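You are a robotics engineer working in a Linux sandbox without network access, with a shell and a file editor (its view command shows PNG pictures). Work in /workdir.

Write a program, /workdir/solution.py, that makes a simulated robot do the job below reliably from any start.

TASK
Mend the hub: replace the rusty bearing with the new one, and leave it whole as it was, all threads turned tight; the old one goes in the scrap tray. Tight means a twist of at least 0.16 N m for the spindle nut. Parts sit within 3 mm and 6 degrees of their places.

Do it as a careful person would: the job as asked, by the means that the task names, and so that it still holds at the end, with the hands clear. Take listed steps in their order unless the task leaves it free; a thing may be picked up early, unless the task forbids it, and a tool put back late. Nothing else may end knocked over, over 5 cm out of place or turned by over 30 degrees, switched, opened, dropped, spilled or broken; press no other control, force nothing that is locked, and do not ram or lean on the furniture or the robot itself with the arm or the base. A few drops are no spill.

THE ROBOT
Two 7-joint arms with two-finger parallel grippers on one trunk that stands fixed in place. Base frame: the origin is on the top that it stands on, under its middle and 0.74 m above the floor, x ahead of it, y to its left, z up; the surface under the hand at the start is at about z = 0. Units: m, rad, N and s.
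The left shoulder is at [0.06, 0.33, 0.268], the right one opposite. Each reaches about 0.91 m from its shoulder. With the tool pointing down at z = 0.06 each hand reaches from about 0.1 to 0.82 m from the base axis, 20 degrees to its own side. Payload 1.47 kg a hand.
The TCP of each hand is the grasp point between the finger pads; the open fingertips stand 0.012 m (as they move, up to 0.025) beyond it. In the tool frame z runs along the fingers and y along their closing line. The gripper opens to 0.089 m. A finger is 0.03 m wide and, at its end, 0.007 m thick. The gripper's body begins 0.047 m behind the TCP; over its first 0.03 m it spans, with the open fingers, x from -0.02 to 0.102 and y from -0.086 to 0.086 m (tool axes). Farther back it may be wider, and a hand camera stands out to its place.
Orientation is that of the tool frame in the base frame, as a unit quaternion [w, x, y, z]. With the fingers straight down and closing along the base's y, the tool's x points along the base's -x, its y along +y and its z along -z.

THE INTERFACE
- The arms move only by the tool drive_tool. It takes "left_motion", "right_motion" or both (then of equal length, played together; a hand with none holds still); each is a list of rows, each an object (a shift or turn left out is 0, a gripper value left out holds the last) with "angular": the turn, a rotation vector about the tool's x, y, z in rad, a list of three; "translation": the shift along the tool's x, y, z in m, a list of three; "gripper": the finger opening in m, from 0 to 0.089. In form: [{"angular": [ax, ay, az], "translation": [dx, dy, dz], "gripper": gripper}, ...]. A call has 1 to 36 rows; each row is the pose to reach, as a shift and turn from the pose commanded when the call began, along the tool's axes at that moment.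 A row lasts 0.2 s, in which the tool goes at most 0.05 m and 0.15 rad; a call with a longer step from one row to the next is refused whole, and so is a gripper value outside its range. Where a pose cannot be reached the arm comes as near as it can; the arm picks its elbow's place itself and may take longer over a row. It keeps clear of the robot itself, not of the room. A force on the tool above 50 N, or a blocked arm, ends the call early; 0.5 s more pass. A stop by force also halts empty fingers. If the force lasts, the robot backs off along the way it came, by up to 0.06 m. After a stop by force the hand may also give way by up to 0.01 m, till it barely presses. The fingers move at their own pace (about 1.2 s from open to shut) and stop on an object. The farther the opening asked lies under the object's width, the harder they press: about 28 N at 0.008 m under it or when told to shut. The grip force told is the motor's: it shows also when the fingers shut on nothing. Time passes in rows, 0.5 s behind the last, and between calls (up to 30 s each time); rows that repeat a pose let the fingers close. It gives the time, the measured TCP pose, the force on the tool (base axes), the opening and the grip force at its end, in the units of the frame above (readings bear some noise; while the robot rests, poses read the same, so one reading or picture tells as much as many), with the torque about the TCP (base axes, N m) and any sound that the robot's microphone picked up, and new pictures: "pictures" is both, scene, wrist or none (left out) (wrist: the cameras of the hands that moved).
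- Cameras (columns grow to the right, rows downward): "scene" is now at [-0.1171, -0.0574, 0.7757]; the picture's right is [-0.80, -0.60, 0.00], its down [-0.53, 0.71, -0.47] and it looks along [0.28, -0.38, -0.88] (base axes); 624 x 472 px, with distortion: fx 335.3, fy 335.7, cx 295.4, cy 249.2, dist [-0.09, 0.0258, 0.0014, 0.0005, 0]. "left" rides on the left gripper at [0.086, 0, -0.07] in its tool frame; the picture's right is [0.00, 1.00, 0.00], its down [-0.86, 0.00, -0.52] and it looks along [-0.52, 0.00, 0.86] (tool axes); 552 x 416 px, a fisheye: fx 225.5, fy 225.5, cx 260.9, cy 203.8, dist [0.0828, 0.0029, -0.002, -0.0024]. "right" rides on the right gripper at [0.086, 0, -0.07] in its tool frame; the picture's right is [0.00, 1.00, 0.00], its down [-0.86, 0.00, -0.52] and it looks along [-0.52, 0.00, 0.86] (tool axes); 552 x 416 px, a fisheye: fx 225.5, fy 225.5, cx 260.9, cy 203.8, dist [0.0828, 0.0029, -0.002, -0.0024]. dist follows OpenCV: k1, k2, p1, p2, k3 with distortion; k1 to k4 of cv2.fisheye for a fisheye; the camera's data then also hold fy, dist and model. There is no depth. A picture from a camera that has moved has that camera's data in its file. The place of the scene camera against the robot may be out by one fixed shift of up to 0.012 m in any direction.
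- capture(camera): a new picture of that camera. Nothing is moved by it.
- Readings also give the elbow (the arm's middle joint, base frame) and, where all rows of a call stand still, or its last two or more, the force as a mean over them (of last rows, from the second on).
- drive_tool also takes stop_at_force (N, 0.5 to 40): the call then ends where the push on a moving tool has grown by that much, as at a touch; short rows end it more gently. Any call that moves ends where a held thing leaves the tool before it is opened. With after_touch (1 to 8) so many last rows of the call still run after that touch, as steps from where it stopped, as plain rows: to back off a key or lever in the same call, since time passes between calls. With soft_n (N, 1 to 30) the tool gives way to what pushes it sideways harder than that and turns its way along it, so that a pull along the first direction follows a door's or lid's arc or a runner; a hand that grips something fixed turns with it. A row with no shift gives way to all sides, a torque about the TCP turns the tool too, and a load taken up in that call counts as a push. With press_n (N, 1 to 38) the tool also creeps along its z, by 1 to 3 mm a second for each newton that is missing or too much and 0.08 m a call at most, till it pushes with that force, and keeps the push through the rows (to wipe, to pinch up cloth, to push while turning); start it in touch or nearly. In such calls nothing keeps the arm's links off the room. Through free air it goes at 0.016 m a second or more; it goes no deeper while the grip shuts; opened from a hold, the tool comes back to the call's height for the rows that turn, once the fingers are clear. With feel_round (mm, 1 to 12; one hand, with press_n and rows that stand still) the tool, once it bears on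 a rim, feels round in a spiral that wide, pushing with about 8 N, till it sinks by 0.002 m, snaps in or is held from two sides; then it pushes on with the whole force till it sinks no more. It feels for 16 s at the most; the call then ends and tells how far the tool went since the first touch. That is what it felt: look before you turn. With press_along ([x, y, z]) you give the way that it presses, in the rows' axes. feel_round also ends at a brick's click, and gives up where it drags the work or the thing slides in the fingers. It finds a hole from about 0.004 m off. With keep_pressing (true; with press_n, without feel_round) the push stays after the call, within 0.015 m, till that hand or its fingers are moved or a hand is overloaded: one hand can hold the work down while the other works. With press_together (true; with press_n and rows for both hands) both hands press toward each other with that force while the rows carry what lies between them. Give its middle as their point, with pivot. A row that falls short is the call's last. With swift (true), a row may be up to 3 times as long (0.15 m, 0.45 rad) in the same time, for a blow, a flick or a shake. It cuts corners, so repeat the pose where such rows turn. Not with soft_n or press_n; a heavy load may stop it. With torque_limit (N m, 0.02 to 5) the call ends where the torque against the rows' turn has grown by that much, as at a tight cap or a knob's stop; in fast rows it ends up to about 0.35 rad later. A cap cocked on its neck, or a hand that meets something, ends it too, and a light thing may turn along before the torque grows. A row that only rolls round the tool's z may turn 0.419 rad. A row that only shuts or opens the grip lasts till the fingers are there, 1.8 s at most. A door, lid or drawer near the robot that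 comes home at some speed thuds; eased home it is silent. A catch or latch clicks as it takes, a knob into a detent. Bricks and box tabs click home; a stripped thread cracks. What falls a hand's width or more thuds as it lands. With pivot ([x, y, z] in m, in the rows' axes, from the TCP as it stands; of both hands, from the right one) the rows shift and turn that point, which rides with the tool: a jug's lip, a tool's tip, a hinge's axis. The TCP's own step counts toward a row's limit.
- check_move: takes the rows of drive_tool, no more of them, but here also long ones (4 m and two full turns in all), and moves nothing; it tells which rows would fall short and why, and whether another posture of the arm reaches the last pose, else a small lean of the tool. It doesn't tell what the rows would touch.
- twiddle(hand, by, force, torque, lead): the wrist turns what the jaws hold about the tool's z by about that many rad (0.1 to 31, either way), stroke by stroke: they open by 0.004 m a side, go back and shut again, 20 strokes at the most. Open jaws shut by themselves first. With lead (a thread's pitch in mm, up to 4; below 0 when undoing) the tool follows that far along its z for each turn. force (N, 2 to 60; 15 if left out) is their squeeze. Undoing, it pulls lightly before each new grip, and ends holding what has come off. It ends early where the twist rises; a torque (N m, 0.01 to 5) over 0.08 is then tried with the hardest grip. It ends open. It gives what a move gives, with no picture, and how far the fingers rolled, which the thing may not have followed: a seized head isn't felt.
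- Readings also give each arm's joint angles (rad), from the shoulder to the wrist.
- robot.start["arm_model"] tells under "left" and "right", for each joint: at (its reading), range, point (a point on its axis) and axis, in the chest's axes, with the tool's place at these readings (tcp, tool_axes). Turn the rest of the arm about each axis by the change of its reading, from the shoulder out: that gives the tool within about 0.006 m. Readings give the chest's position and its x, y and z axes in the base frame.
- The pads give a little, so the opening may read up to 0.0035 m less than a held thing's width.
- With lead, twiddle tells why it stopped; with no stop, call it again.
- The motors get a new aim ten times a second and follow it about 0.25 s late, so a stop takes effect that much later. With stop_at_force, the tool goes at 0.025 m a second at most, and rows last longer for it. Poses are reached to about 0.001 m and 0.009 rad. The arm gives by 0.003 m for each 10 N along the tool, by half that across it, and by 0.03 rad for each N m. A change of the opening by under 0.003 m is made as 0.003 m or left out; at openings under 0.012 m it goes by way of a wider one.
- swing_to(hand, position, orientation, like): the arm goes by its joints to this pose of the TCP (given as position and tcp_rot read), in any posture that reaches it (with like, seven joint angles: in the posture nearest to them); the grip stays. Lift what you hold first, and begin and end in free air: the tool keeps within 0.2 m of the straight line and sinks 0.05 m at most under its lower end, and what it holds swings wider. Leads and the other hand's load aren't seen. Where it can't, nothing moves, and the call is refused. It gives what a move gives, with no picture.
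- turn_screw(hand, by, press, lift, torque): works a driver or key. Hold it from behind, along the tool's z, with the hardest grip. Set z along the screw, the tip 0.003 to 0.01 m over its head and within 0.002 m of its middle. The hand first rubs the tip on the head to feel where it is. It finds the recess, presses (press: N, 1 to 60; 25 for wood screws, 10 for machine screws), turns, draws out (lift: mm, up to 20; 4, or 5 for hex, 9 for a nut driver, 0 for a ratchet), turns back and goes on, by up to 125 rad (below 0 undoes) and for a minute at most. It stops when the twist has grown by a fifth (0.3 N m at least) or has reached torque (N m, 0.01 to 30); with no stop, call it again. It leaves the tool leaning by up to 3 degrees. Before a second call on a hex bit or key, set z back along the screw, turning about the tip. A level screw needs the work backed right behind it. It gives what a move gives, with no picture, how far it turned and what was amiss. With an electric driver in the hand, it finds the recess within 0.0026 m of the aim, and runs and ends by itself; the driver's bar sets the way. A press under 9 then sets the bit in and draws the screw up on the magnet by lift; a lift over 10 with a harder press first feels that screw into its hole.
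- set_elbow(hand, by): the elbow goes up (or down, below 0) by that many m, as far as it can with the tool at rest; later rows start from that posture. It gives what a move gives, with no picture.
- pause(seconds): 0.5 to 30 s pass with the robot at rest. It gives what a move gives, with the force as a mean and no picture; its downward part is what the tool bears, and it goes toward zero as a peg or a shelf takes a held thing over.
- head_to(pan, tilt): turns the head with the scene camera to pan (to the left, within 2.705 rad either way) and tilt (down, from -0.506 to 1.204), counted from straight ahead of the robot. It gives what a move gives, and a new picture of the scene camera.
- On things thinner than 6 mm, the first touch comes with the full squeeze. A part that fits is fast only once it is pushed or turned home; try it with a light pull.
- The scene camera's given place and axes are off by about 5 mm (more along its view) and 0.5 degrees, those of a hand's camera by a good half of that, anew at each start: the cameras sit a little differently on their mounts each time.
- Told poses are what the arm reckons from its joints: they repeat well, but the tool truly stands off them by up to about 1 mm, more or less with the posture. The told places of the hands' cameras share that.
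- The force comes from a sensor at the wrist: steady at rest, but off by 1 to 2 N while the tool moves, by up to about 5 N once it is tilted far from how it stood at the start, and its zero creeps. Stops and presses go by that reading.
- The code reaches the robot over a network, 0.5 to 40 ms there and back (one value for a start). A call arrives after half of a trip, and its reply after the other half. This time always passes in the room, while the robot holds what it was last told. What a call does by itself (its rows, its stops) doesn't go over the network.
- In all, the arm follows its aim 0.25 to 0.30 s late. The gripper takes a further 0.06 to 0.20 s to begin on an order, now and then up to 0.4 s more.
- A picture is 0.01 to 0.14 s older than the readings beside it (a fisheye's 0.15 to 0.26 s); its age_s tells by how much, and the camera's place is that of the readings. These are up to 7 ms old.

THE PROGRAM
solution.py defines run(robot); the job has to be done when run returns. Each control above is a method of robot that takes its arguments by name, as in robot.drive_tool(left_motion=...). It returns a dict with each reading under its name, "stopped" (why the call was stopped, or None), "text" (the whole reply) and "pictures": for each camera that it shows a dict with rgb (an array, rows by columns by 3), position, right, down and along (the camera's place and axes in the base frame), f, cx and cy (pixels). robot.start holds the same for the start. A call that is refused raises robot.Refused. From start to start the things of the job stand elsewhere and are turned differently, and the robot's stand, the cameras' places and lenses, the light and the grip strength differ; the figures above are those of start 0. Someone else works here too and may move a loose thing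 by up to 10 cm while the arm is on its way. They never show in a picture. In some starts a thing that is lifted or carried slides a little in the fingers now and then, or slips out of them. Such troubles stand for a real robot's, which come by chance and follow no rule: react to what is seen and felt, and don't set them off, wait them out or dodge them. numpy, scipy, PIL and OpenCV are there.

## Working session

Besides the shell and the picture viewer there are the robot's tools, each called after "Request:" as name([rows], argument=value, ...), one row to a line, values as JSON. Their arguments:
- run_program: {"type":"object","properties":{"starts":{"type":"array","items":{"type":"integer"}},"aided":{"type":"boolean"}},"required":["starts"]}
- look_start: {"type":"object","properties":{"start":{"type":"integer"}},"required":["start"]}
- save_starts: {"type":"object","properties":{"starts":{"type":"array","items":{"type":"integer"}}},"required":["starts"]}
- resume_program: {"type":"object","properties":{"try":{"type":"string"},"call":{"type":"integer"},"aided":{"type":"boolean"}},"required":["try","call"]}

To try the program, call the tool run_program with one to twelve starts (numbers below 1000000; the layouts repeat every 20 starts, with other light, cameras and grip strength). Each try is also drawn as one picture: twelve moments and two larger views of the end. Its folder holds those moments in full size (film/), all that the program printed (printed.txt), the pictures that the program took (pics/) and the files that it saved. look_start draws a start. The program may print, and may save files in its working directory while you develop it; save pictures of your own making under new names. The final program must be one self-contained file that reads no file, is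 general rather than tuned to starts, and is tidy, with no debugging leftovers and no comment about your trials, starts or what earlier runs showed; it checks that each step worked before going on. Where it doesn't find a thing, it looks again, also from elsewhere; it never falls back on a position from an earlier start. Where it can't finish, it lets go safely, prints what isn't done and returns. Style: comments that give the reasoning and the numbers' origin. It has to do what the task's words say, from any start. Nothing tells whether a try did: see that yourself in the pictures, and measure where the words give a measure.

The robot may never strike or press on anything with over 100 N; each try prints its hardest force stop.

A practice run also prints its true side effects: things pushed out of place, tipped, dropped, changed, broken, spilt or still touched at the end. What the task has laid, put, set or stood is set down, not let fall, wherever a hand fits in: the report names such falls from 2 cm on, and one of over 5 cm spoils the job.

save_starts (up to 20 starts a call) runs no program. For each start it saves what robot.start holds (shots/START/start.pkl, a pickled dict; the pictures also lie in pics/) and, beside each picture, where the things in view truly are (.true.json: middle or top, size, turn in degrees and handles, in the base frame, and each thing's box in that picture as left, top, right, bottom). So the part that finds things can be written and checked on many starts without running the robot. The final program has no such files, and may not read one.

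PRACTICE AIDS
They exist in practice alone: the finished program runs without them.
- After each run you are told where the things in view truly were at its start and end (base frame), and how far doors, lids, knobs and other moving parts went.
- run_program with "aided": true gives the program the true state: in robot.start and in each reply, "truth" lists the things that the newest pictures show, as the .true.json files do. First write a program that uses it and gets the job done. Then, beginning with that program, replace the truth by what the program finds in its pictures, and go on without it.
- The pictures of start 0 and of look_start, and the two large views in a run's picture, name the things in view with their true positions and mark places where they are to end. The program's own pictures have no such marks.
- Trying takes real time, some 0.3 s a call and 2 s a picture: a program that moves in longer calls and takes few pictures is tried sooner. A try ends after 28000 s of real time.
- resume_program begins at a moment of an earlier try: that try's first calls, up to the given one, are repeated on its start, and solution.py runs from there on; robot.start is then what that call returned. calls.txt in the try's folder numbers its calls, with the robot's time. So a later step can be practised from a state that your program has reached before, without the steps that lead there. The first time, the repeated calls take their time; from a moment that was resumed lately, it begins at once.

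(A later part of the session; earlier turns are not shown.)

```bash
cd /workdir && cat src/a_model.py src/b_motion.py
```

```text
"""Mend the trailer hub.

The hub is stripped from the top (cap, retainer, nut, washer, outer bearing, hub body, spacer),
each part is set down on a free piece of the bench, the rusty bearing goes into the scrap tray,
the new one onto the spindle, and all parts go back in the leaflet's order.

Units are m, rad and N. A hand pose is [x, y, z, heading, lean]: the place of the TCP, the
direction of the hand's camera side, and how far the hand leans from upright toward that side.
"""
from dataclasses import dataclass, replace

import cv2
import numpy as np
from scipy.sparse.csgraph import dijkstra
from scipy.spatial.transform import Rotation

UP = np.array([0.0, 0.0, 1.0])
HEADINGS = np.arange(24) * np.pi / 12


class Trouble(Exception):
    """A step did not work. Its caller may try again or in another way."""


# ---------------------------------------------------------------------------------------------
# The things of the job. Sizes are measured on the parts; all heights are above a part's foot.
# ---------------------------------------------------------------------------------------------

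@dataclass(frozen=True)
class Part:
    name: str
    radius: float   # at its widest
    height: float
    width: float    # what the jaws close on
    tips: float     # height of the fingertips in a grip
    seat: float     # height of its foot above the bench when it is fitted
    fold: int = 0   # how many headings suit the jaws: on the nut's flats, between the studs; 0 for any

    def headings(self, spin):
        """The headings to grip it with, given one that suits."""
        return spin + np.arange(self.fold) * 2 * np.pi / self.fold if self.fold else HEADINGS


CAP = Part('grease cap', 0.028, 0.056, 0.056, 0.008, 0.074)
RETAINER = Part('nut retainer', 0.0215, 0.013, 0.043, 0.001, 0.104)
NUT = Part('spindle nut', 0.0185, 0.014, 0.032, 0.003, 0.101, fold=6)
WASHER = Part('washer', 0.023, 0.005, 0.046, 0.0004, 0.096)
OUTER = Part('outer bearing', 0.0215, 0.022, 0.043, 0.0135, 0.074)
BODY = Part('hub body', 0.064, 0.066, 0.056, 0.040, 0.020, fold=4)
SPACER = Part('spacer', 0.019, 0.029, 0.038, 0.012, 0.044)
# An inner bearing is a cone that can be held only by the 3.5 mm rib at its foot.
RUSTY = Part('rusty bearing', 0.0265, 0.020, 0.053, 0.0008, 0.024)
NEW = Part('new bearing', 0.0265, 0.020, 0.053, 0.0008, 0.024)
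STACK = (CAP, RETAINER, NUT, WASHER, OUTER, BODY, SPACER)   # from the top down

SPINDLE_TOP = 0.1125
PITCH = 0.00175
PLATE_HALF, PLATE_TOP = 0.060, 0.016            # the red plate, with its bolt heads
TRAY_HALF, TRAY_TOP, TRAY_FLOOR = 0.065, 0.030, 0.004
# The leaflet is an A3 sheet that leans back on a prop.
LEAFLET_HALF, LEAFLET_DEPTH, LEAFLET_LEAN, LEAFLET_TOP = 0.21, 0.193, 0.134, 0.265


# ---------------------------------------------------------------------------------------------
# Geometry
# ---------------------------------------------------------------------------------------------

def wrap(angle, period=2 * np.pi):
    return (angle + period / 2) % period - period / 2


def unit(angle):
    return np.stack([np.cos(angle), np.sin(angle)], -1)


def bearing_of(vector):
    return np.arctan2(vector[..., 1], vector[..., 0])


def norm(vector):
    return np.sqrt((np.asarray(vector) ** 2).sum(-1))


def turned(xy, angle):
    c, s = np.cos(angle), np.sin(angle)
    return np.stack([c * xy[..., 0] - s * xy[..., 1], s * xy[..., 0] + c * xy[..., 1]], -1)


def ring(radius, z, count):
    xy = radius * unit(np.arange(count) * 2 * np.pi / count)
    return np.c_[xy, np.full(count, z)]


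def hand_axes(heading, lean=0.0):
    """The tool's axes (as columns) for a heading and a lean; takes arrays too."""
    heading, lean = np.broadcast_arrays(heading, lean)
    c, s, cl, sl = np.cos(heading), np.sin(heading), np.cos(lean), np.sin(lean)
    return np.stack([np.stack([c * cl, s, -c * sl], -1), np.stack([s * cl, -c, -s * sl], -1),
                     np.stack([-sl, 0 * sl, -cl], -1)], -2)


def pose_of(tcp, axes):
    return np.array([*tcp, bearing_of(axes[:, 1]) + np.pi / 2, np.arcsin(-axes[2, 0])])


def rotvec(matrix):
    return Rotation.from_matrix(matrix).as_rotvec()


def rotation(vector):
    return Rotation.from_rotvec(vector).as_matrix()


def tip_reach(opening):
    """How far the fingertips stand beyond the TCP: they swing on a 55 mm parallel linkage."""
    return 0.0124 + np.sqrt(0.055 ** 2 - (0.0355 - (0.089 - opening) / 2) ** 2) - 0.042


@dataclass(frozen=True)
class Grip:
    """How a part sits in the hand."""
    part: Part
    lean: float
    foot: tuple     # the middle of its foot, in tool axes
    opening: float  # of the jaws on the way in and out

    def pose(self, xy, foot_z, heading):
        """The hand pose(s) that put the part's foot at xy and foot_z."""
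        heading = np.asarray(heading, float)
        xy = np.broadcast_to(xy, heading.shape + (2,))
        foot = np.concatenate([xy, np.full(heading.shape + (1,), foot_z)], -1)
        tcp = foot - hand_axes(heading, self.lean) @ self.foot
        return np.concatenate([tcp, heading[..., None], np.full_like(heading, self.lean)[..., None]], -1)

    def spheres(self):
        """The held part as [x, y, z, radius] spheres in tool axes: its lower rim."""
        size = 0.012 if self.part is BODY else 0.006
        rim = ring(self.part.radius - size / 2, size, 12 if self.part is BODY else 8)
        return np.c_[rim @ hand_axes(0.0, self.lean) + self.foot, np.full(len(rim), size)]


def grip_on(part, lean=0.0):
    """The grip on a part that stands on something flat. Leaning fingers reach lowest with one corner,
    15 mm from their middle; the part is set where the 3 mm of pad above that corner are widest."""
    opening = 2 * NUT.radius + 0.012 if part is NUT else part.width + (0.010 if lean else 0.014)
    if not lean:
        return Grip(part, 0.0, (0.0, 0.0, tip_reach(part.width) + part.tips), opening)
    from_corner = [0.0014 * (np.tan(lean) - 1 / np.tan(lean)), 0, -part.tips] @ hand_axes(0.0, lean)
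    return Grip(part, lean, tuple(from_corner + [0.015, 0, tip_reach(part.width)]), opening)


# The inner bearing sits 9 cm under the spindle's end, deeper than the palm (7 cm) lets an upright
# hand go. Leaning toward the camera side lets the spindle pass the palm's thin side.
RUSTY_GRIP = Grip(RUSTY, 0.62, (0.006, 0.0, 0.0205), 0.068)
NEW_GRIP = grip_on(NEW, 0.68)
# The washer overhangs the outer bearing, so on the spindle the rounded fingertips can go past its foot.
WASHER_GRIP = replace(grip_on(WASHER), foot=(0.0, 0.0, tip_reach(WASHER.width) - 0.0012))


def lifted(pose, rise):
    return pose + np.multiply.outer(rise, [0, 0, 1, 0, 0])


# ---------------------------------------------------------------------------------------------
# The robot's shape and kinematics
# ---------------------------------------------------------------------------------------------

# Each link as (joints before it, radius, centre line), for the right arm standing straight up.
LINKS = (
    (0, 0.048, [(0, 0, 0.03), (0, 0, 0.155)]),
    (1, 0.048, [(0, 0, 0.19), (0, 0, 0.268), (0, 0.05, 0.268)]),
    (2, 0.050, [(0, 0.08, 0.268), (0, 0.08, 0.35), (0, 0, 0.39), (0, 0, 0.48)]),
    (3, 0.048, [(0.01, 0.01, 0.52), (0.0525, 0.025, 0.561), (0.0525, -0.04, 0.561)]),
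    (4, 0.046, [(0.0525, -0.07, 0.561), (-0.025, -0.06, 0.65), (-0.025, 0.005, 0.66), (-0.025, 0, 0.74)]),
    (5, 0.043, [(-0.025, 0, 0.79), (-0.025, -0.06, 0.83), (-0.025, -0.06, 0.9035)]),
    (6, 0.042, [(-0.025, -0.03, 0.9035), (-0.025, 0, 0.9035), (-0.101, 0, 0.9035), (-0.101, 0, 0.98)]),
)
# The trunk: a drum, the plate on it, and the pole that slants back to the head.
TRUNK = np.array([(0, 0, 0.02, 0.055), (-0.14, 0, 0.78, 0.09)]
                 + [(x, 0, 0.082, 0.032) for x in np.linspace(-0.08, 0.055, 6)]
                 + [(-0.16 * t, 0, 0.09 + 0.63 * t, 0.036) for t in np.linspace(0.05, 1, 16)])
FEET, FOOT_RADIUS = np.array([(0.06, 0.33), (0.06, -0.33), (0.0, 0.0)]), 0.08  # where the robot stands
# The joint servos' stiffness (N m / rad) and the hand's own give along the tool (m / N),
# fitted to how the TCP sags under a known push.
SERVO_STIFFNESS = np.array([1500.0, 1500, 1000, 1000, 1000, 800, 800])
HAND_GIVE = 0.0003


def hand_spheres(opening):
    """The gripper and its camera as [x, y, z, radius] spheres in tool axes."""
    half, tip = opening / 2, tip_reach(opening)
    finger = [(x, half + 0.0035, tip - 0.0045, 0.0045) for x in (-0.011, 0, 0.011)]
    finger += [(x, half + 0.005, tip - 0.018, 0.008) for x in (-0.008, 0.008)]
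    finger += [(0, half + 0.008, tip - 0.034, 0.015), (0, half + 0.025, tip - 0.060, 0.018),
               (0, half / 2 + 0.031, tip / 2 - 0.076, 0.018), (0, 0.028, -0.070, 0.023), (0, 0.018, -0.108, 0.036)]
    middle = [(0, 0, -0.070, 0.023), (0, 0, -0.150, 0.044), (0.088, 0, -0.078, 0.020), (0.060, 0, -0.108, 0.016)]
    return np.array(finger + [(x, -y, z, r) for x, y, z, r in finger] + middle)


class Chain:
    """One arm's kinematics. All methods take any number of postures at once."""

    def __init__(self, model, chest):
        self.low, self.high = np.array(model['range']).T
        self.axis = np.array(model['axis'])
        self.axis /= norm(self.axis)[:, None]
        self.point = np.array(model['point']) + chest
        self.tcp = np.array(model['tcp']) + chest
        self.tool = Rotation.from_matrix(np.array(model['tool_axes']).T).as_matrix()
        # Restate the model for all joints at zero, where LINKS is measured.
        R, t = self.frames(-np.array(model['at']))
        self.axis = np.einsum('iab,ib->ia', R[:7], self.axis)
        self.point = np.einsum('iab,ib->ia', R[:7], self.point) + t[:7]
        self.tcp, self.tool = R[7] @ self.tcp + t[7], R[7] @ self.tool
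        self.base = self.point[0, :2]
        self.side = np.sign(self.axis[0, 2])    # -1 for the left arm, the right one's mirror image
        spheres = []
        for link, radius, line in LINKS:
            line = np.array(line) * [1, self.side, 1]
            points = [line[0]] + [p for a, b in zip(line, line[1:])
                                  for p in np.linspace(a, b, 1 + int(np.ceil(norm(b - a) / 0.045)))[1:]]
            spheres += [(link, *(p + [*self.base, 0]), radius) for p in points]
        spheres = np.array(spheres)
        self.link_of, self.link_spheres = spheres[:, 0].astype(int), spheres[:, 1:]

    def frames(self, q):
        """The rotation and shift of links 0 to 7."""
        cross = np.cross(np.eye(3), self.axis[:, None])
        angle = q[..., None, None]
        turn = np.eye(3) + np.sin(angle) * cross + (1 - np.cos(angle)) * (cross @ cross)
        shift = self.point - (turn @ self.point[..., None])[..., 0]
        R, t = [np.broadcast_to(np.eye(3), q.shape[:-1] + (3, 3))], [np.zeros(q.shape[:-1] + (3,))]
        for i in range(7):
            t.append(t[-1] + (R[-1] @ shift[..., i, :, None])[..., 0])
            R.append(R[-1] @ turn[..., i, :, :])
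        return np.stack(R, -3), np.stack(t, -2)

    def tool_at(self, q):
        """The TCP, the tool's axes and the Jacobian."""
        R, t = self.frames(q)
        tcp = R[..., 7, :, :] @ self.tcp + t[..., 7, :]
        axis = (R[..., :7, :, :] @ self.axis[..., None])[..., 0]
        point = (R[..., :7, :, :] @ self.point[..., None])[..., 0] + t[..., :7, :]
        jacobian = np.concatenate([np.cross(axis, tcp[..., None, :] - point), axis], -1).swapaxes(-1, -2)
        return tcp, R[..., 7, :, :] @ self.tool, jacobian

    def solve(self, q, pose, steps):
        """Go from q to the pose by least joint motion, as drive_tool does. Gives the posture and the miss."""
        axes = hand_axes(pose[..., 3], pose[..., 4])
        for step in range(steps + 1):
            tcp, now, jacobian = self.tool_at(q)
            turn = 0.5 * np.cross(now.swapaxes(-1, -2), axes.swapaxes(-1, -2)).sum(-2)
            error = np.concatenate([pose[..., :3] - tcp, turn], -1)
            if step == steps:
                return q, norm(error[..., :3]) + 0.1 * norm((now - axes).reshape(*q.shape[:-1], 9))
            across = jacobian.swapaxes(-1, -2)
            change = (across @ np.linalg.solve(jacobian @ across + 1e-4 * np.eye(6), error[..., None]))[..., 0]
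            change *= np.minimum(1, 0.5 / (np.abs(change).max(-1, keepdims=True) + 1e-9))
            q = np.clip(q + change, self.low, self.high)

    def posture(self, pose):
        """The plain elbow-up posture for a pose, and the miss. The last joint is at zero when
        the camera faces away from the arm's base."""
        wrist = pose[..., :2] + 0.25 * np.sin(pose[..., 4:]) * unit(pose[..., 3]) - self.base
        seed = np.broadcast_to([0.0, 0.3, 0, 2.0, 0, 0.85, 0], pose.shape[:-1] + (7,)).copy()
        seed[..., 0] = self.side * bearing_of(wrist)
        seed[..., 6] = self.side * wrap(bearing_of(wrist) - pose[..., 3])
        return self.solve(seed, pose, 9)

    def spheres(self, q, hand):
        """The links' spheres and then the hand's, placed for q: centres and radii."""
        R, t = self.frames(q)
        local = np.r_[self.link_spheres[:, :3], hand[:, :3] @ self.tool.T + self.tcp]
        link = np.r_[self.link_of, np.full(len(hand), 7)]
        centres = [(R[..., i, :, :] @ local[link == i].T).swapaxes(-1, -2) + t[..., i, None, :] for i in range(8)]
        return np.concatenate(centres, -2), np.r_[self.link_spheres[:, 3], hand[:, 3]]

    def give(self, q):
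        """How the tool shifts and turns for each newton that pushes it up."""
        _, axes, jacobian = self.tool_at(q)
        give = (jacobian / SERVO_STIFFNESS) @ jacobian[2]
        give[:3] += HAND_GIVE * (UP + axes[:, 2] * axes[2, 2]) / 2     # half as much across the tool
        return give


# ---------------------------------------------------------------------------------------------
# What is known of the bench
# ---------------------------------------------------------------------------------------------

# Gaps that the arms keep: about twice the error of what is known of each obstacle.
GAP_PART, GAP_LEAFLET, GAP_TRUNK = 0.004, 0.014, 0.010
GAP_ARM = 0.024     # the controller keeps two links 0.024 to 0.033 m apart, as these spheres measure it
GAP_COLUMN = 0.139  # and it keeps a wrist's axis 0.135 m from the other arm's upright part
GAP_JOINT = 0.2     # nearer to a joint's limit the arm swings its elbow about
STRETCHED = 0.35    # the elbow's angle when the arm is at its longest
AMPLE = 0.02        # more room than this beyond those gaps makes a move no better


def beyond(first, second):
    """Distance from a solid, given the signed distances from two square sets of its faces."""
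    return np.hypot(np.maximum(first, 0), np.maximum(second, 0)) + np.minimum(np.maximum(first, second), 0)


def sphere_gap(centres, radii, others):
    """The least gap between each posture's spheres and some fixed spheres."""
    square = (centres ** 2).sum(-1)[..., None] - 2 * centres @ others[:, :3].T + (others[:, :3] ** 2).sum(-1)
    return ((np.sqrt(np.maximum(square, 0)) - others[:, 3]).min(-1) - radii).min(-1)
< truncated lines 308-424 >
...rms), AMPLE)

    def rate(self, poses, rise, **how):
        """The room for the hand at each pose and straight above it up to rise, with the other arm at rest."""
        q, miss = self.chain.posture(lifted(poses[..., None, :], np.linspace(0, rise, 2 + int(rise / 0.035))))
        room = self.room(q, others=self.other.body(self.other.rests[0]), **how)
        return np.where(miss < 0.0005, room, -1.0).min(-1)

    def best(self, poses, rise, near=None, **how):
        """The three roomiest of some poses; of equal ones those nearest to a heading, or to the present one."""
        room = self.rate(poses, rise, **how)
        order = np.argsort(0.001 * np.abs(wrap(poses[:, 3] - (self.pose[3] if near is None else near))) - room)[:3]
        if room[order[0]] < 0:
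            raise Trouble(f'the {self.name} hand has no room at {poses[0, :2].round(3)}')
        return poses[order[room[order] >= max(0, room[order[0]] - 0.006)]]

    def routes(self, goals, height):
        """Ways to each goal: up to a height, across (straight or in a bow) and down."""
        start, goals = self.pose, goals.copy()
        # Turn the way that keeps the last joint from its limit.
        swept = wrap(bearing_of(goals[:, :2] - self.chain.base) - bearing_of(start[:2] - self.chain.base))
        rolled = self.chain.side * (self.q[6] - self.chain.posture(goals)[0][:, 6])
        goals[:, 3] += 2 * np.pi * np.round((start[3] + swept + rolled - goals[:, 3]) / (2 * np.pi))
        far = np.abs(goals - start).max(0)
        along = np.linspace(0, 1, 3 + int(max(np.hypot(*far[:2]) / 0.018, far[3:].max() / 0.12)))[:, None]
        routes, index = [], []
        for bow in (0, 0.2, -0.2, 0.45, -0.45) if np.hypot(*far[:2]) > 0.08 else (0,):
            for i, goal in enumerate(goals):
                across = start + along * (goal - start)
                across[:, :2] += bow * np.sin(np.pi * along) * turned(goal[:2] - start[:2], np.pi / 2)
                across[:, 2] = max(height, goal[2])
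                routes.append(np.r_[np.linspace(start, across[0], 5)[:-1], across, np.linspace(across[-1], goal, 5)[1:]])
                index.append(i)
        return np.array(routes), np.array(index)

    def follow(self, routes):
        """The postures that the arm will take along routes from where it is, and whether it can follow."""
        q, postures, follows = np.tile(self.q, (len(routes), 1)), [], True
        for step in routes.swapaxes(0, 1):
            before, (q, miss) = q, self.chain.solve(q, step, 3)
            follows &= (miss < 0.001) & (np.abs(q - before).max(-1) < 0.6)
            postures.append(q)
        return np.stack(postures, 1), follows

    def plan(self, goals, depth, opening, skip):
        """The lowest roomy route to one of the goals that ends near the plain posture and lets the hand
        sink by depth. Gives the route and the goal's index, or None."""
        wide = self.width if self.grip or opening is None else max(self.width, opening)
        cramped = min(0.0, float(self.room(self.q, wide, self.grip)))
        sinking = np.linspace(0, depth, 2 + int(depth / 0.03))[:, None] * [0, 0, -1, 0, 0]
        plain, low = self.chain.posture(goals)[0], goals[:, 2].min()
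        best, best_score = None, -0.001
        for height in [low] + [z for z in (0.10, 0.14, 0.19, 0.25, 0.33) if z > low + 0.015]:
            routes, index = self.routes(goals, height)
            steps = routes.shape[1]
            q, follows = self.follow(np.concatenate([routes, routes[:, -1:] + sinking], 1))
            follows &= np.abs(q[:, steps] - plain[index]).max(-1) < 0.5
            room = np.c_[self.room(q[:, :steps], wide, self.grip), self.room(q[:, steps:], opening, self.grip, skip)]
            room[:, :4] -= cramped      # the hand has to get out of wherever it is
            score = np.where(follows, room[:, 2:].min(1), -1) - 1e-4 * np.arange(len(routes))
            i = score.argmax()
            if score[i] > best_score + (0.003 if best else 0):
                best, best_score = (routes[i], index[i]), score[i]
            if best_score > 0.5 * AMPLE:
                break
        return best

    def swing_plan(self, goals, preference=0.5):
        """The postures to swing through to one of some goal postures, the first ones preferred.
        This is the shortest clear path among postures above both ends and all around the base."""
        ends = [self.pose] + [pose_of(*self.chain.tool_at(q)[:2]) for q in goals[:3]]
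        poses = [lifted(end, rise) for end in ends for rise in (0.0, 0.05, 0.11, 0.2)]
        poses += [[*(self.chain.base + reach * unit(toward)), z, toward + roll, 0] for toward in np.arange(-2.8, 3, 0.4)
                  for reach, z in ((0.3, 0.25), (0.48, 0.22), (0.22, 0.35), (0.4, 0.42)) for roll in (0, 1.6, -1.6)]
        between, miss = self.chain.posture(np.array(poses))
        nodes = np.r_[[self.q], goals, between[(miss < 0.0005) & (self.room(between, grip=self.grip) > 0)]]
        cramped = np.minimum(0, self.room(nodes, grip=self.grip))
        lengths = 0.5 + norm((nodes[:, None] - nodes) * [1, 1, 1, 0.7, 0.4, 0.4, 0.2])
        lengths[:, cramped < -0.003] = np.inf
        checked = np.zeros(lengths.shape, bool)
        for _ in range(400):
            cost, before = dijkstra(lengths, indices=0, return_predecessors=True)
            path = [1 + np.argmin(cost[1:1 + len(goals)] + preference * np.arange(len(goals)))]
            if np.isinf(cost[path[0]]):
                break
            while path[0]:
                path.insert(0, before[path[0]])
            legs = [(a, b) for a, b in zip(path, path[1:]) if not checked[a, b]]
            if not legs:
                return nodes[path[1:]], path[-1] - 1
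            for a, b in legs:
                share = np.linspace(0, 1, 4 + int(lengths[a, b] / 0.06))
                room = self.room(nodes[a] + share[:, None] * (nodes[b] - nodes[a]), grip=self.grip)
                checked[a, b] = checked[b, a] = True
                if (room < np.interp(share, [0, 0.3, 0.7, 1], [cramped[a], 0, 0, cramped[b]]) - 0.001).any():
                    lengths[a, b] = lengths[b, a] = np.inf
        raise Trouble(f'the {self.name} arm finds no clear way')

    # ----- driving -----

    def take_in(self, reply, aim):
        """Read the reply to a move toward an aim, and raise what went wrong. Gives why the move was stopped."""
        self.read(reply)
        stopped, short = reply['stopped'] or '', 'out of reach' in reply['text']
        self.aim = (self.tcp, self.axes) if stopped or short else aim
        if self.grip and (self.width < self.grip.part.width - 0.007 or 'left the tool' in stopped):
            part, self.grip = self.grip.part, None
            raise Dropped(part)
        if short:
            self.shyness += 0.003 * ('would meet' in reply['text'])
            raise Trouble(f'the {self.name} arm fell short of its aim')
        if stopped and 'asked' not in stopped and 'left the tool' not in stopped:
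            raise Trouble(f'the {self.name} arm was {stopped}')
        return stopped

    def drive(self, poses, **options):
        """Play one row for each (tcp, axes) or (tcp, axes, opening). True if a touch or a twist ended it."""
        for first in range(0, len(poses), CALL_ROWS):
            chunk, (origin, frame) = poses[first:first + CALL_ROWS], self.aim
            rows = [dict(translation=((pose[0] - origin) @ frame).tolist(), angular=rotvec(frame.T @ pose[1]).tolist(),
                         **({'gripper': float(pose[2])} if len(pose) > 2 else {})) for pose in chunk]
            stopped = self.take_in(self.robot.drive_tool(**{f'{self.name}_motion': rows}, **options), chunk[-1][:2])
            # 'A held thing left the tool' is also said when bare fingertips come off what they pressed on.
            if 'asked' in stopped or (stopped and self.line_to(*chunk[-1][:2], **options)):
                return True
        return False

    def line_to(self, tcp, axes, step=ROW_SHIFT, turn=ROW_TURN, hold=0, **options):
        origin, frame = self.aim
        vector = rotvec(frame.T @ axes)
        count = max(1, int(np.ceil(max(norm(tcp - origin) / step, norm(vector) / turn))))
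        poses = [(origin + (tcp - origin) * t, frame @ rotation(vector * t)) for t in np.arange(1, count + 1) / count]
        return self.drive(poses + poses[-1:] * hold, **options)

    def line(self, pose, **options):
        """Go straight to a pose."""
        return self.line_to(pose[:3], hand_axes(pose[3], pose[4]), **options)

    def jaws(self, opening):
        self.drive([(*self.aim, opening)])

    def close(self, grip):
        """Close the jaws with their full force, and check that they are on the part."""
        self.jaws(grip.part.width - 0.012)
        # The pads' give takes up to 3.5 mm off the reading.
        if not -0.0035 < self.width - grip.part.width < 0.0015:
            width = self.width
            self.jaws(grip.opening)
            raise Trouble(f'the jaws closed to {width:.4f} m, which is not the {grip.part.name}')
        self.grip = grip

    def release(self):
        opening, self.grip = self.grip.opening, None
        self.jaws(opening)

    def travel(self, goals, depth=0.0, opening=None, skip=()):
        """Go clear of everything to one of the goals, from which the hand must be able to sink by depth
        with that opening. Gives the goal that it went to."""
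        plan = self.plan(goals, depth, opening, skip)
        if plan is None:
            postures, index = self.swing_plan(self.chain.posture(goals)[0])
            self.swing(postures)
            plan = goals[[index] * 9], index
        route, index = plan
        # Equal rows along each leg, and one more at its end so that the corner is not cut.
        poses, pace = [], 0.7 if self.grip else 1.0
        for leg in route[:5], route[4:-4], route[-5:]:
            steps = np.diff(leg, axis=0)
            time = np.r_[0, np.cumsum(np.maximum(norm(steps[:, :3]) / ROW_SHIFT, norm(steps[:, 3:]) / ROW_TURN))] / pace
            if time[-1] > 0.05:
                at = np.r_[np.linspace(0, time[-1], 1 + int(np.ceil(time[-1])))[1:], time[-1]]
                poses += list(np.stack([np.interp(at, time, column) for column in leg.T], -1))
        jaws = () if opening is None or self.grip else (opening,)
        self.drive([(p[:3], hand_axes(p[3], p[4]), *jaws) for p in poses or route[-1:]])
        return goals[index]

    def swing(self, postures):
        """Go through postures by the joints. The controller refuses a piece on which the tool would stray
        from the straight line or a held part would tip; then shorter pieces do."""
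        for goal in postures:
            start, done = self.q, 0.0
            piece = 1 / (1 + int(np.abs((goal - start) * [1, 1, 1, 1, 0.5, 0.5, 0.3]).max()))
            while done < 0.999:
                q = start + (goal - start) * min(1.0, done + piece)
                tcp, axes, _ = self.chain.tool_at(q)
                quaternion = np.roll(Rotation.from_matrix(axes).as_quat(), 1)
                try:
                    reply = self.robot.swing_to(hand=self.name, position=tcp.tolist(), orientation=quaternion.tolist(),
                                                like=q.tolist())
                except self.robot.Refused as refusal:
                    if piece < 0.05:
                        raise Trouble(f'the {self.name} arm cannot swing: {refusal}')
                    piece /= 2
                else:
                    self.take_in(reply, (tcp, axes))
                    done += piece

    def choose_rests(self, busy):
        """Rank folded postures with the hand high up by how clear they keep of the other arm's way to
        the places 'busy'. The upper arm stands upright, so joints 1 and 3 can turn the bulge of the
        shoulder one way and the forearm another."""
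        shoulder, forearm = (a.ravel() for a in np.meshgrid(np.arange(-2.7, 2.8, 0.3), np.arange(-2.7, 1.0, 0.3)))
        q = np.tile([0.0, 0, 0, 0.95, 0, np.pi - 0.95, 0], (len(shoulder), 1))
        q[:, 0], q[:, 2] = shoulder, forearm - shoulder
        q = q[self.room(q, others=self.other.body()[:4]) > 0.005]
        if not len(q):
            raise Trouble(f'the {self.name} arm has no place to rest')
        centres, radii = self.chain.spheres(q, hand_spheres(self.width))
        way = np.linspace(self.other.chain.base, busy, 6).reshape(-1, 2)
        gap = norm(centres[:, :, None, :2] - way).min(-1) - radii
        cost = np.exp(-gap / 0.07)[:, 6:].sum(1) + 0.01 * np.abs(q - self.q)[:, [0, 2]].sum(1)
        self.rests = q[np.argsort(cost)[:12]]

    def rest(self):
        """Get out of the other arm's way."""
        if np.abs(self.rests[0] - self.q).max() > 0.1:
            postures, index = self.swing_plan(self.rests, preference=10.0)
            self.swing(postures)
            self.rests = np.roll(self.rests, -index, 0)

    # ----- working along the vertical -----

    def touch(self, pose, rise, step=0.002, force=2.5):
        """Go slowly to a pose lifted by rise. True if something was touched on the way."""
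        return self.line(lifted(pose, rise), step=step, stop_at_force=force)

    def strain(self, pose, way, zero):
        """Push down (way 1) or pull up (way -1) along the vertical of a pose, by 4 N more at each step,
        and yield the force after each. A loaded arm also sags sideways and tips, which would jam a close
        fit: that much is asked for the other way, and the hand gives way to what side force is left."""
        give, xy, z = self.chain.give(self.q), pose[:2], self.aim[0][2]
        while True:
            load = self.force - zero
            ahead = load[2] + 2.5 * way if abs(load[2]) > 1.5 else 0.0
            xy = np.clip(xy + 0.0001 * load[:2], pose[:2] - 0.003, pose[:2] + 0.003)
            z -= 4.0 * way * give[2]
            self.drive([(np.r_[xy - give[:2] * ahead, z], rotation(-give[3:] * ahead) @ hand_axes(pose[3], pose[4]))] * 2)
            yield way * (self.force[2] - zero[2])

    def wring(self, pose, push, angle, spiral=0.0):
        """Turn the held part to and fro about its upright axis, under a light push. While it turns, friction
        acts along the turn, so a ring that would wedge under a straight push sinks. A spiral adds a circle
        of that radius, to find a hole."""
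        axes = hand_axes(pose[3], pose[4])
        lever = axes @ self.grip.foot
        foot = np.r_[pose[:2], self.tcp[2] - push * self.chain.give(self.q)[2]] + lever
        poses = []
        for phase in np.arange(1, 9) * np.pi / 4:
            turn = rotation(UP * angle * np.sin(phase))
            poses.append((foot + np.r_[unit(phase), 0] * spiral * (phase < 6) - turn @ lever, turn @ axes))
        self.drive(poses)

    def ease(self, pose):
        """Take the load off after strain(), staying where the hand has got to."""
        self.line(np.r_[self.tcp, pose[3:]], step=0.01)
```

```bash
cd /workdir && sed -n 1,145p src/b_motion.py
```

```text
# ---------------------------------------------------------------------------------------------
# What is known of the bench
# ---------------------------------------------------------------------------------------------

# Gaps that the arms keep: about twice the error of what is known of each obstacle.
GAP_PART, GAP_LEAFLET, GAP_TRUNK = 0.004, 0.014, 0.010
GAP_ARM = 0.024     # the controller keeps two links 0.024 to 0.033 m apart, as these spheres measure it
GAP_COLUMN = 0.139  # and it keeps a wrist's axis 0.135 m from the other arm's upright part
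GAP_JOINT = 0.2     # nearer to a joint's limit the arm swings its elbow about
STRETCHED = 0.35    # the elbow's angle when the arm is at its longest
AMPLE = 0.02        # more room than this beyond those gaps makes a move no better


def beyond(first, second):
    """Distance from a solid, given the signed distances from two square sets of its faces."""
    return np.hypot(np.maximum(first, 0), np.maximum(second, 0)) + np.minimum(np.maximum(first, second), 0)


def sphere_gap(centres, radii, others):
    """The least gap between each posture's spheres and some fixed spheres."""
    square = (centres ** 2).sum(-1)[..., None] - 2 * centres @ others[:, :3].T + (others[:, :3] ** 2).sum(-1)
    return ((np.sqrt(np.maximum(square, 0)) - others[:, 3]).min(-1) - radii).min(-1)


def square_gap(points, xy, turn):
    """How far points lie from a square's middle, measured square to its sides."""
    return np.abs(turned(points[..., :2] - xy, -turn)).max(-1)


class Bench:
    def __init__(self):
        self.normals = self.edges = None    # the bench top is where normals @ xy < edges
        self.fence = None                   # how far the arms may go along each normal
        self.hub = self.plate = None        # xy of the spindle, and the turn of its plate
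        self.tray = self.leaflet = None     # x, y and turn; the leaflet's is of its front edge
        self.fitted = [RUSTY, *reversed(STACK)]
        self.loose = {}                     # part: xy
        self.spin = {}                      # part: a heading that suits the jaws

    def inside(self, xy):
        return (self.edges - xy @ self.normals.T).min(-1)

    def leaflet_gap(self, points):
        back, along = np.moveaxis(turned(points[..., :2] - self.leaflet[:2], -self.leaflet[2]), -1, 0)
        z, prop = points[..., 2], LEAFLET_DEPTH - LEAFLET_LEAN
        sheet = (z * LEAFLET_LEAN - back * LEAFLET_TOP) / np.hypot(LEAFLET_LEAN, LEAFLET_TOP)
        rear = (z * prop + (back - LEAFLET_DEPTH) * LEAFLET_TOP) / np.hypot(prop, LEAFLET_TOP)
        return beyond(np.abs(along) - LEAFLET_HALF, np.maximum(np.maximum(sheet, rear), z - LEAFLET_TOP))

    def gap(self, points, skip=()):
        """How far points are from the things on the bench, less the gaps to be kept."""
        xy, z = points[..., :2], points[..., 2]
        gap = self.leaflet_gap(points) - GAP_LEAFLET
        posts = [(at, p.radius, p.height + TRAY_FLOOR) for p, at in self.loose.items() if p not in skip]
        if self.hub is not None and 'hub' not in skip:
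            posts += [(self.hub, 0.016, SPINDLE_TOP)] + [(self.hub, p.radius, p.seat + p.height) for p in self.fitted]
            gap = np.minimum(gap, beyond(square_gap(xy, self.hub, self.plate) - PLATE_HALF, z - PLATE_TOP) - GAP_PART)
        for at, radius, top in posts:
            gap = np.minimum(gap, beyond(norm(xy - at) - radius, z - top) - GAP_PART)
        if self.tray is not None:
            wall = np.abs(square_gap(xy, self.tray[:2], self.tray[2]) - (TRAY_HALF - 0.0035)) - 0.0035
            gap = np.minimum(gap, beyond(wall, z - TRAY_TOP) - GAP_PART)
        return gap

    def room(self, centres, radii, skip=()):
        """How much room each posture's spheres have."""
        gap = np.minimum(self.gap(centres, skip), (self.fence - centres[..., :2] @ self.normals.T).min(-1))
        # The bench top is only a limit: fingers do touch it.
        return np.where(centres[..., 2] - radii < -0.004, -1.0, gap - radii).min(-1)

    def floor_gap(self, xy, skip=()):
        """How far places on the bench top are from its edges and from all that stands on it."""
        points = np.concatenate([xy, np.zeros(xy.shape[:-1] + (1,))], -1)
        gaps = [self.gap(points, skip), self.inside(xy) - 0.01, norm(xy[..., None, :] - FEET).min(-1) - FOOT_RADIUS]
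        if self.tray is not None:
            gaps.append(square_gap(xy, self.tray[:2], self.tray[2]) - TRAY_HALF)
        return np.minimum.reduce(gaps)


# ---------------------------------------------------------------------------------------------
# Moving an arm
# ---------------------------------------------------------------------------------------------

ROW_SHIFT, ROW_TURN, CALL_ROWS = 0.04, 0.14, 36     # a little under drive_tool's limits


class Dropped(Trouble):
    def __init__(self, part):
        super().__init__(f'the {part.name} slipped from the fingers')
        self.part = part


class Arm:
    def __init__(self, robot, name, bench):
        self.robot, self.name, self.bench = robot, name, bench
        self.chain = Chain(robot.start['arm_model'][name], np.array(robot.start['chest position']))
        self.other = None       # the other arm
        self.grip = None        # what the hand holds
        self.rests = None       # postures in which it is out of the other's way, best first
        self.shyness = GAP_ARM  # grows when the controller turns out to want more
        self.read(robot.start)
        self.aim = self.tcp, self.axes      # the commanded pose, which rows count from

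    # ----- readings -----

    def read(self, reply):
        def value(key):
            return np.array(reply[f'{self.name}_{key}'])
        self.tcp, self.q = value('position'), value('joint angles')
        self.axes = Rotation.from_quat(np.roll(value('tcp_rot'), -1)).as_matrix()
        self.force, self.torque, self.width = value('force'), value('torque'), float(value('grip_width'))
        self.heard = ' '.join(line for line in reply['text'].splitlines() if line.startswith('heard'))

    @property
    def pose(self):
        return pose_of(self.tcp, self.axes)

    def body(self, q=None):
        """The whole arm as [x, y, z, radius] spheres."""
        centres, radii = self.chain.spheres(self.q if q is None else q, hand_spheres(self.width))
        return np.c_[centres, radii]

    # ----- planning -----

    def room(self, q, opening=None, grip=None, skip=(), others=None):
        """The room that postures leave, up to AMPLE. Below zero they must not be taken."""
        others = self.other.body() if others is None else others
        hand = hand_spheres(self.width if opening is None else opening)
        centres, radii = self.chain.spheres(q, hand if grip is None else np.r_[hand, grip.spheres()])
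        link = np.r_[self.chain.link_of, np.full(len(radii) - len(self.chain.link_of), 7)]
        moving, inner, outer = link >= 2, link <= 2, link >= 5
        room = self.bench.room(centres[..., moving, :], radii[moving], skip)
        trunk, other = (sphere_gap(centres[..., moving, :], radii[moving], fixed) for fixed in (TRUNK, others))
        own = norm(centres[..., outer, None, :] - centres[..., None, inner, :]) - radii[outer, None] - radii[inner]
        joints = np.minimum(np.minimum(q - self.chain.low, self.chain.high - q).min(-1), q[..., 3] - STRETCHED) - GAP_JOINT
        column = norm(centres[..., link == 6, :2][..., -3:, :] - self.other.chain.base).min(-1) - GAP_COLUMN + GAP_ARM
        terms = [room, trunk - GAP_TRUNK, (np.minimum.reduce([other, column, own.min((-1, -2))]) - self.shyness) * 0.6, joints * 0.06]
        self.terms = terms
        return np.minimum(np.minimum.reduce(terms), AMPLE)

    def rate(self, poses, rise, **how):
        """The room for the hand at each pose and straight above it up to rise, with the other arm at rest."""
        q, miss = self.chain.posture(lifted(poses[..., None, :], np.linspace(0, rise, 2 + int(rise / 0.035))))
```

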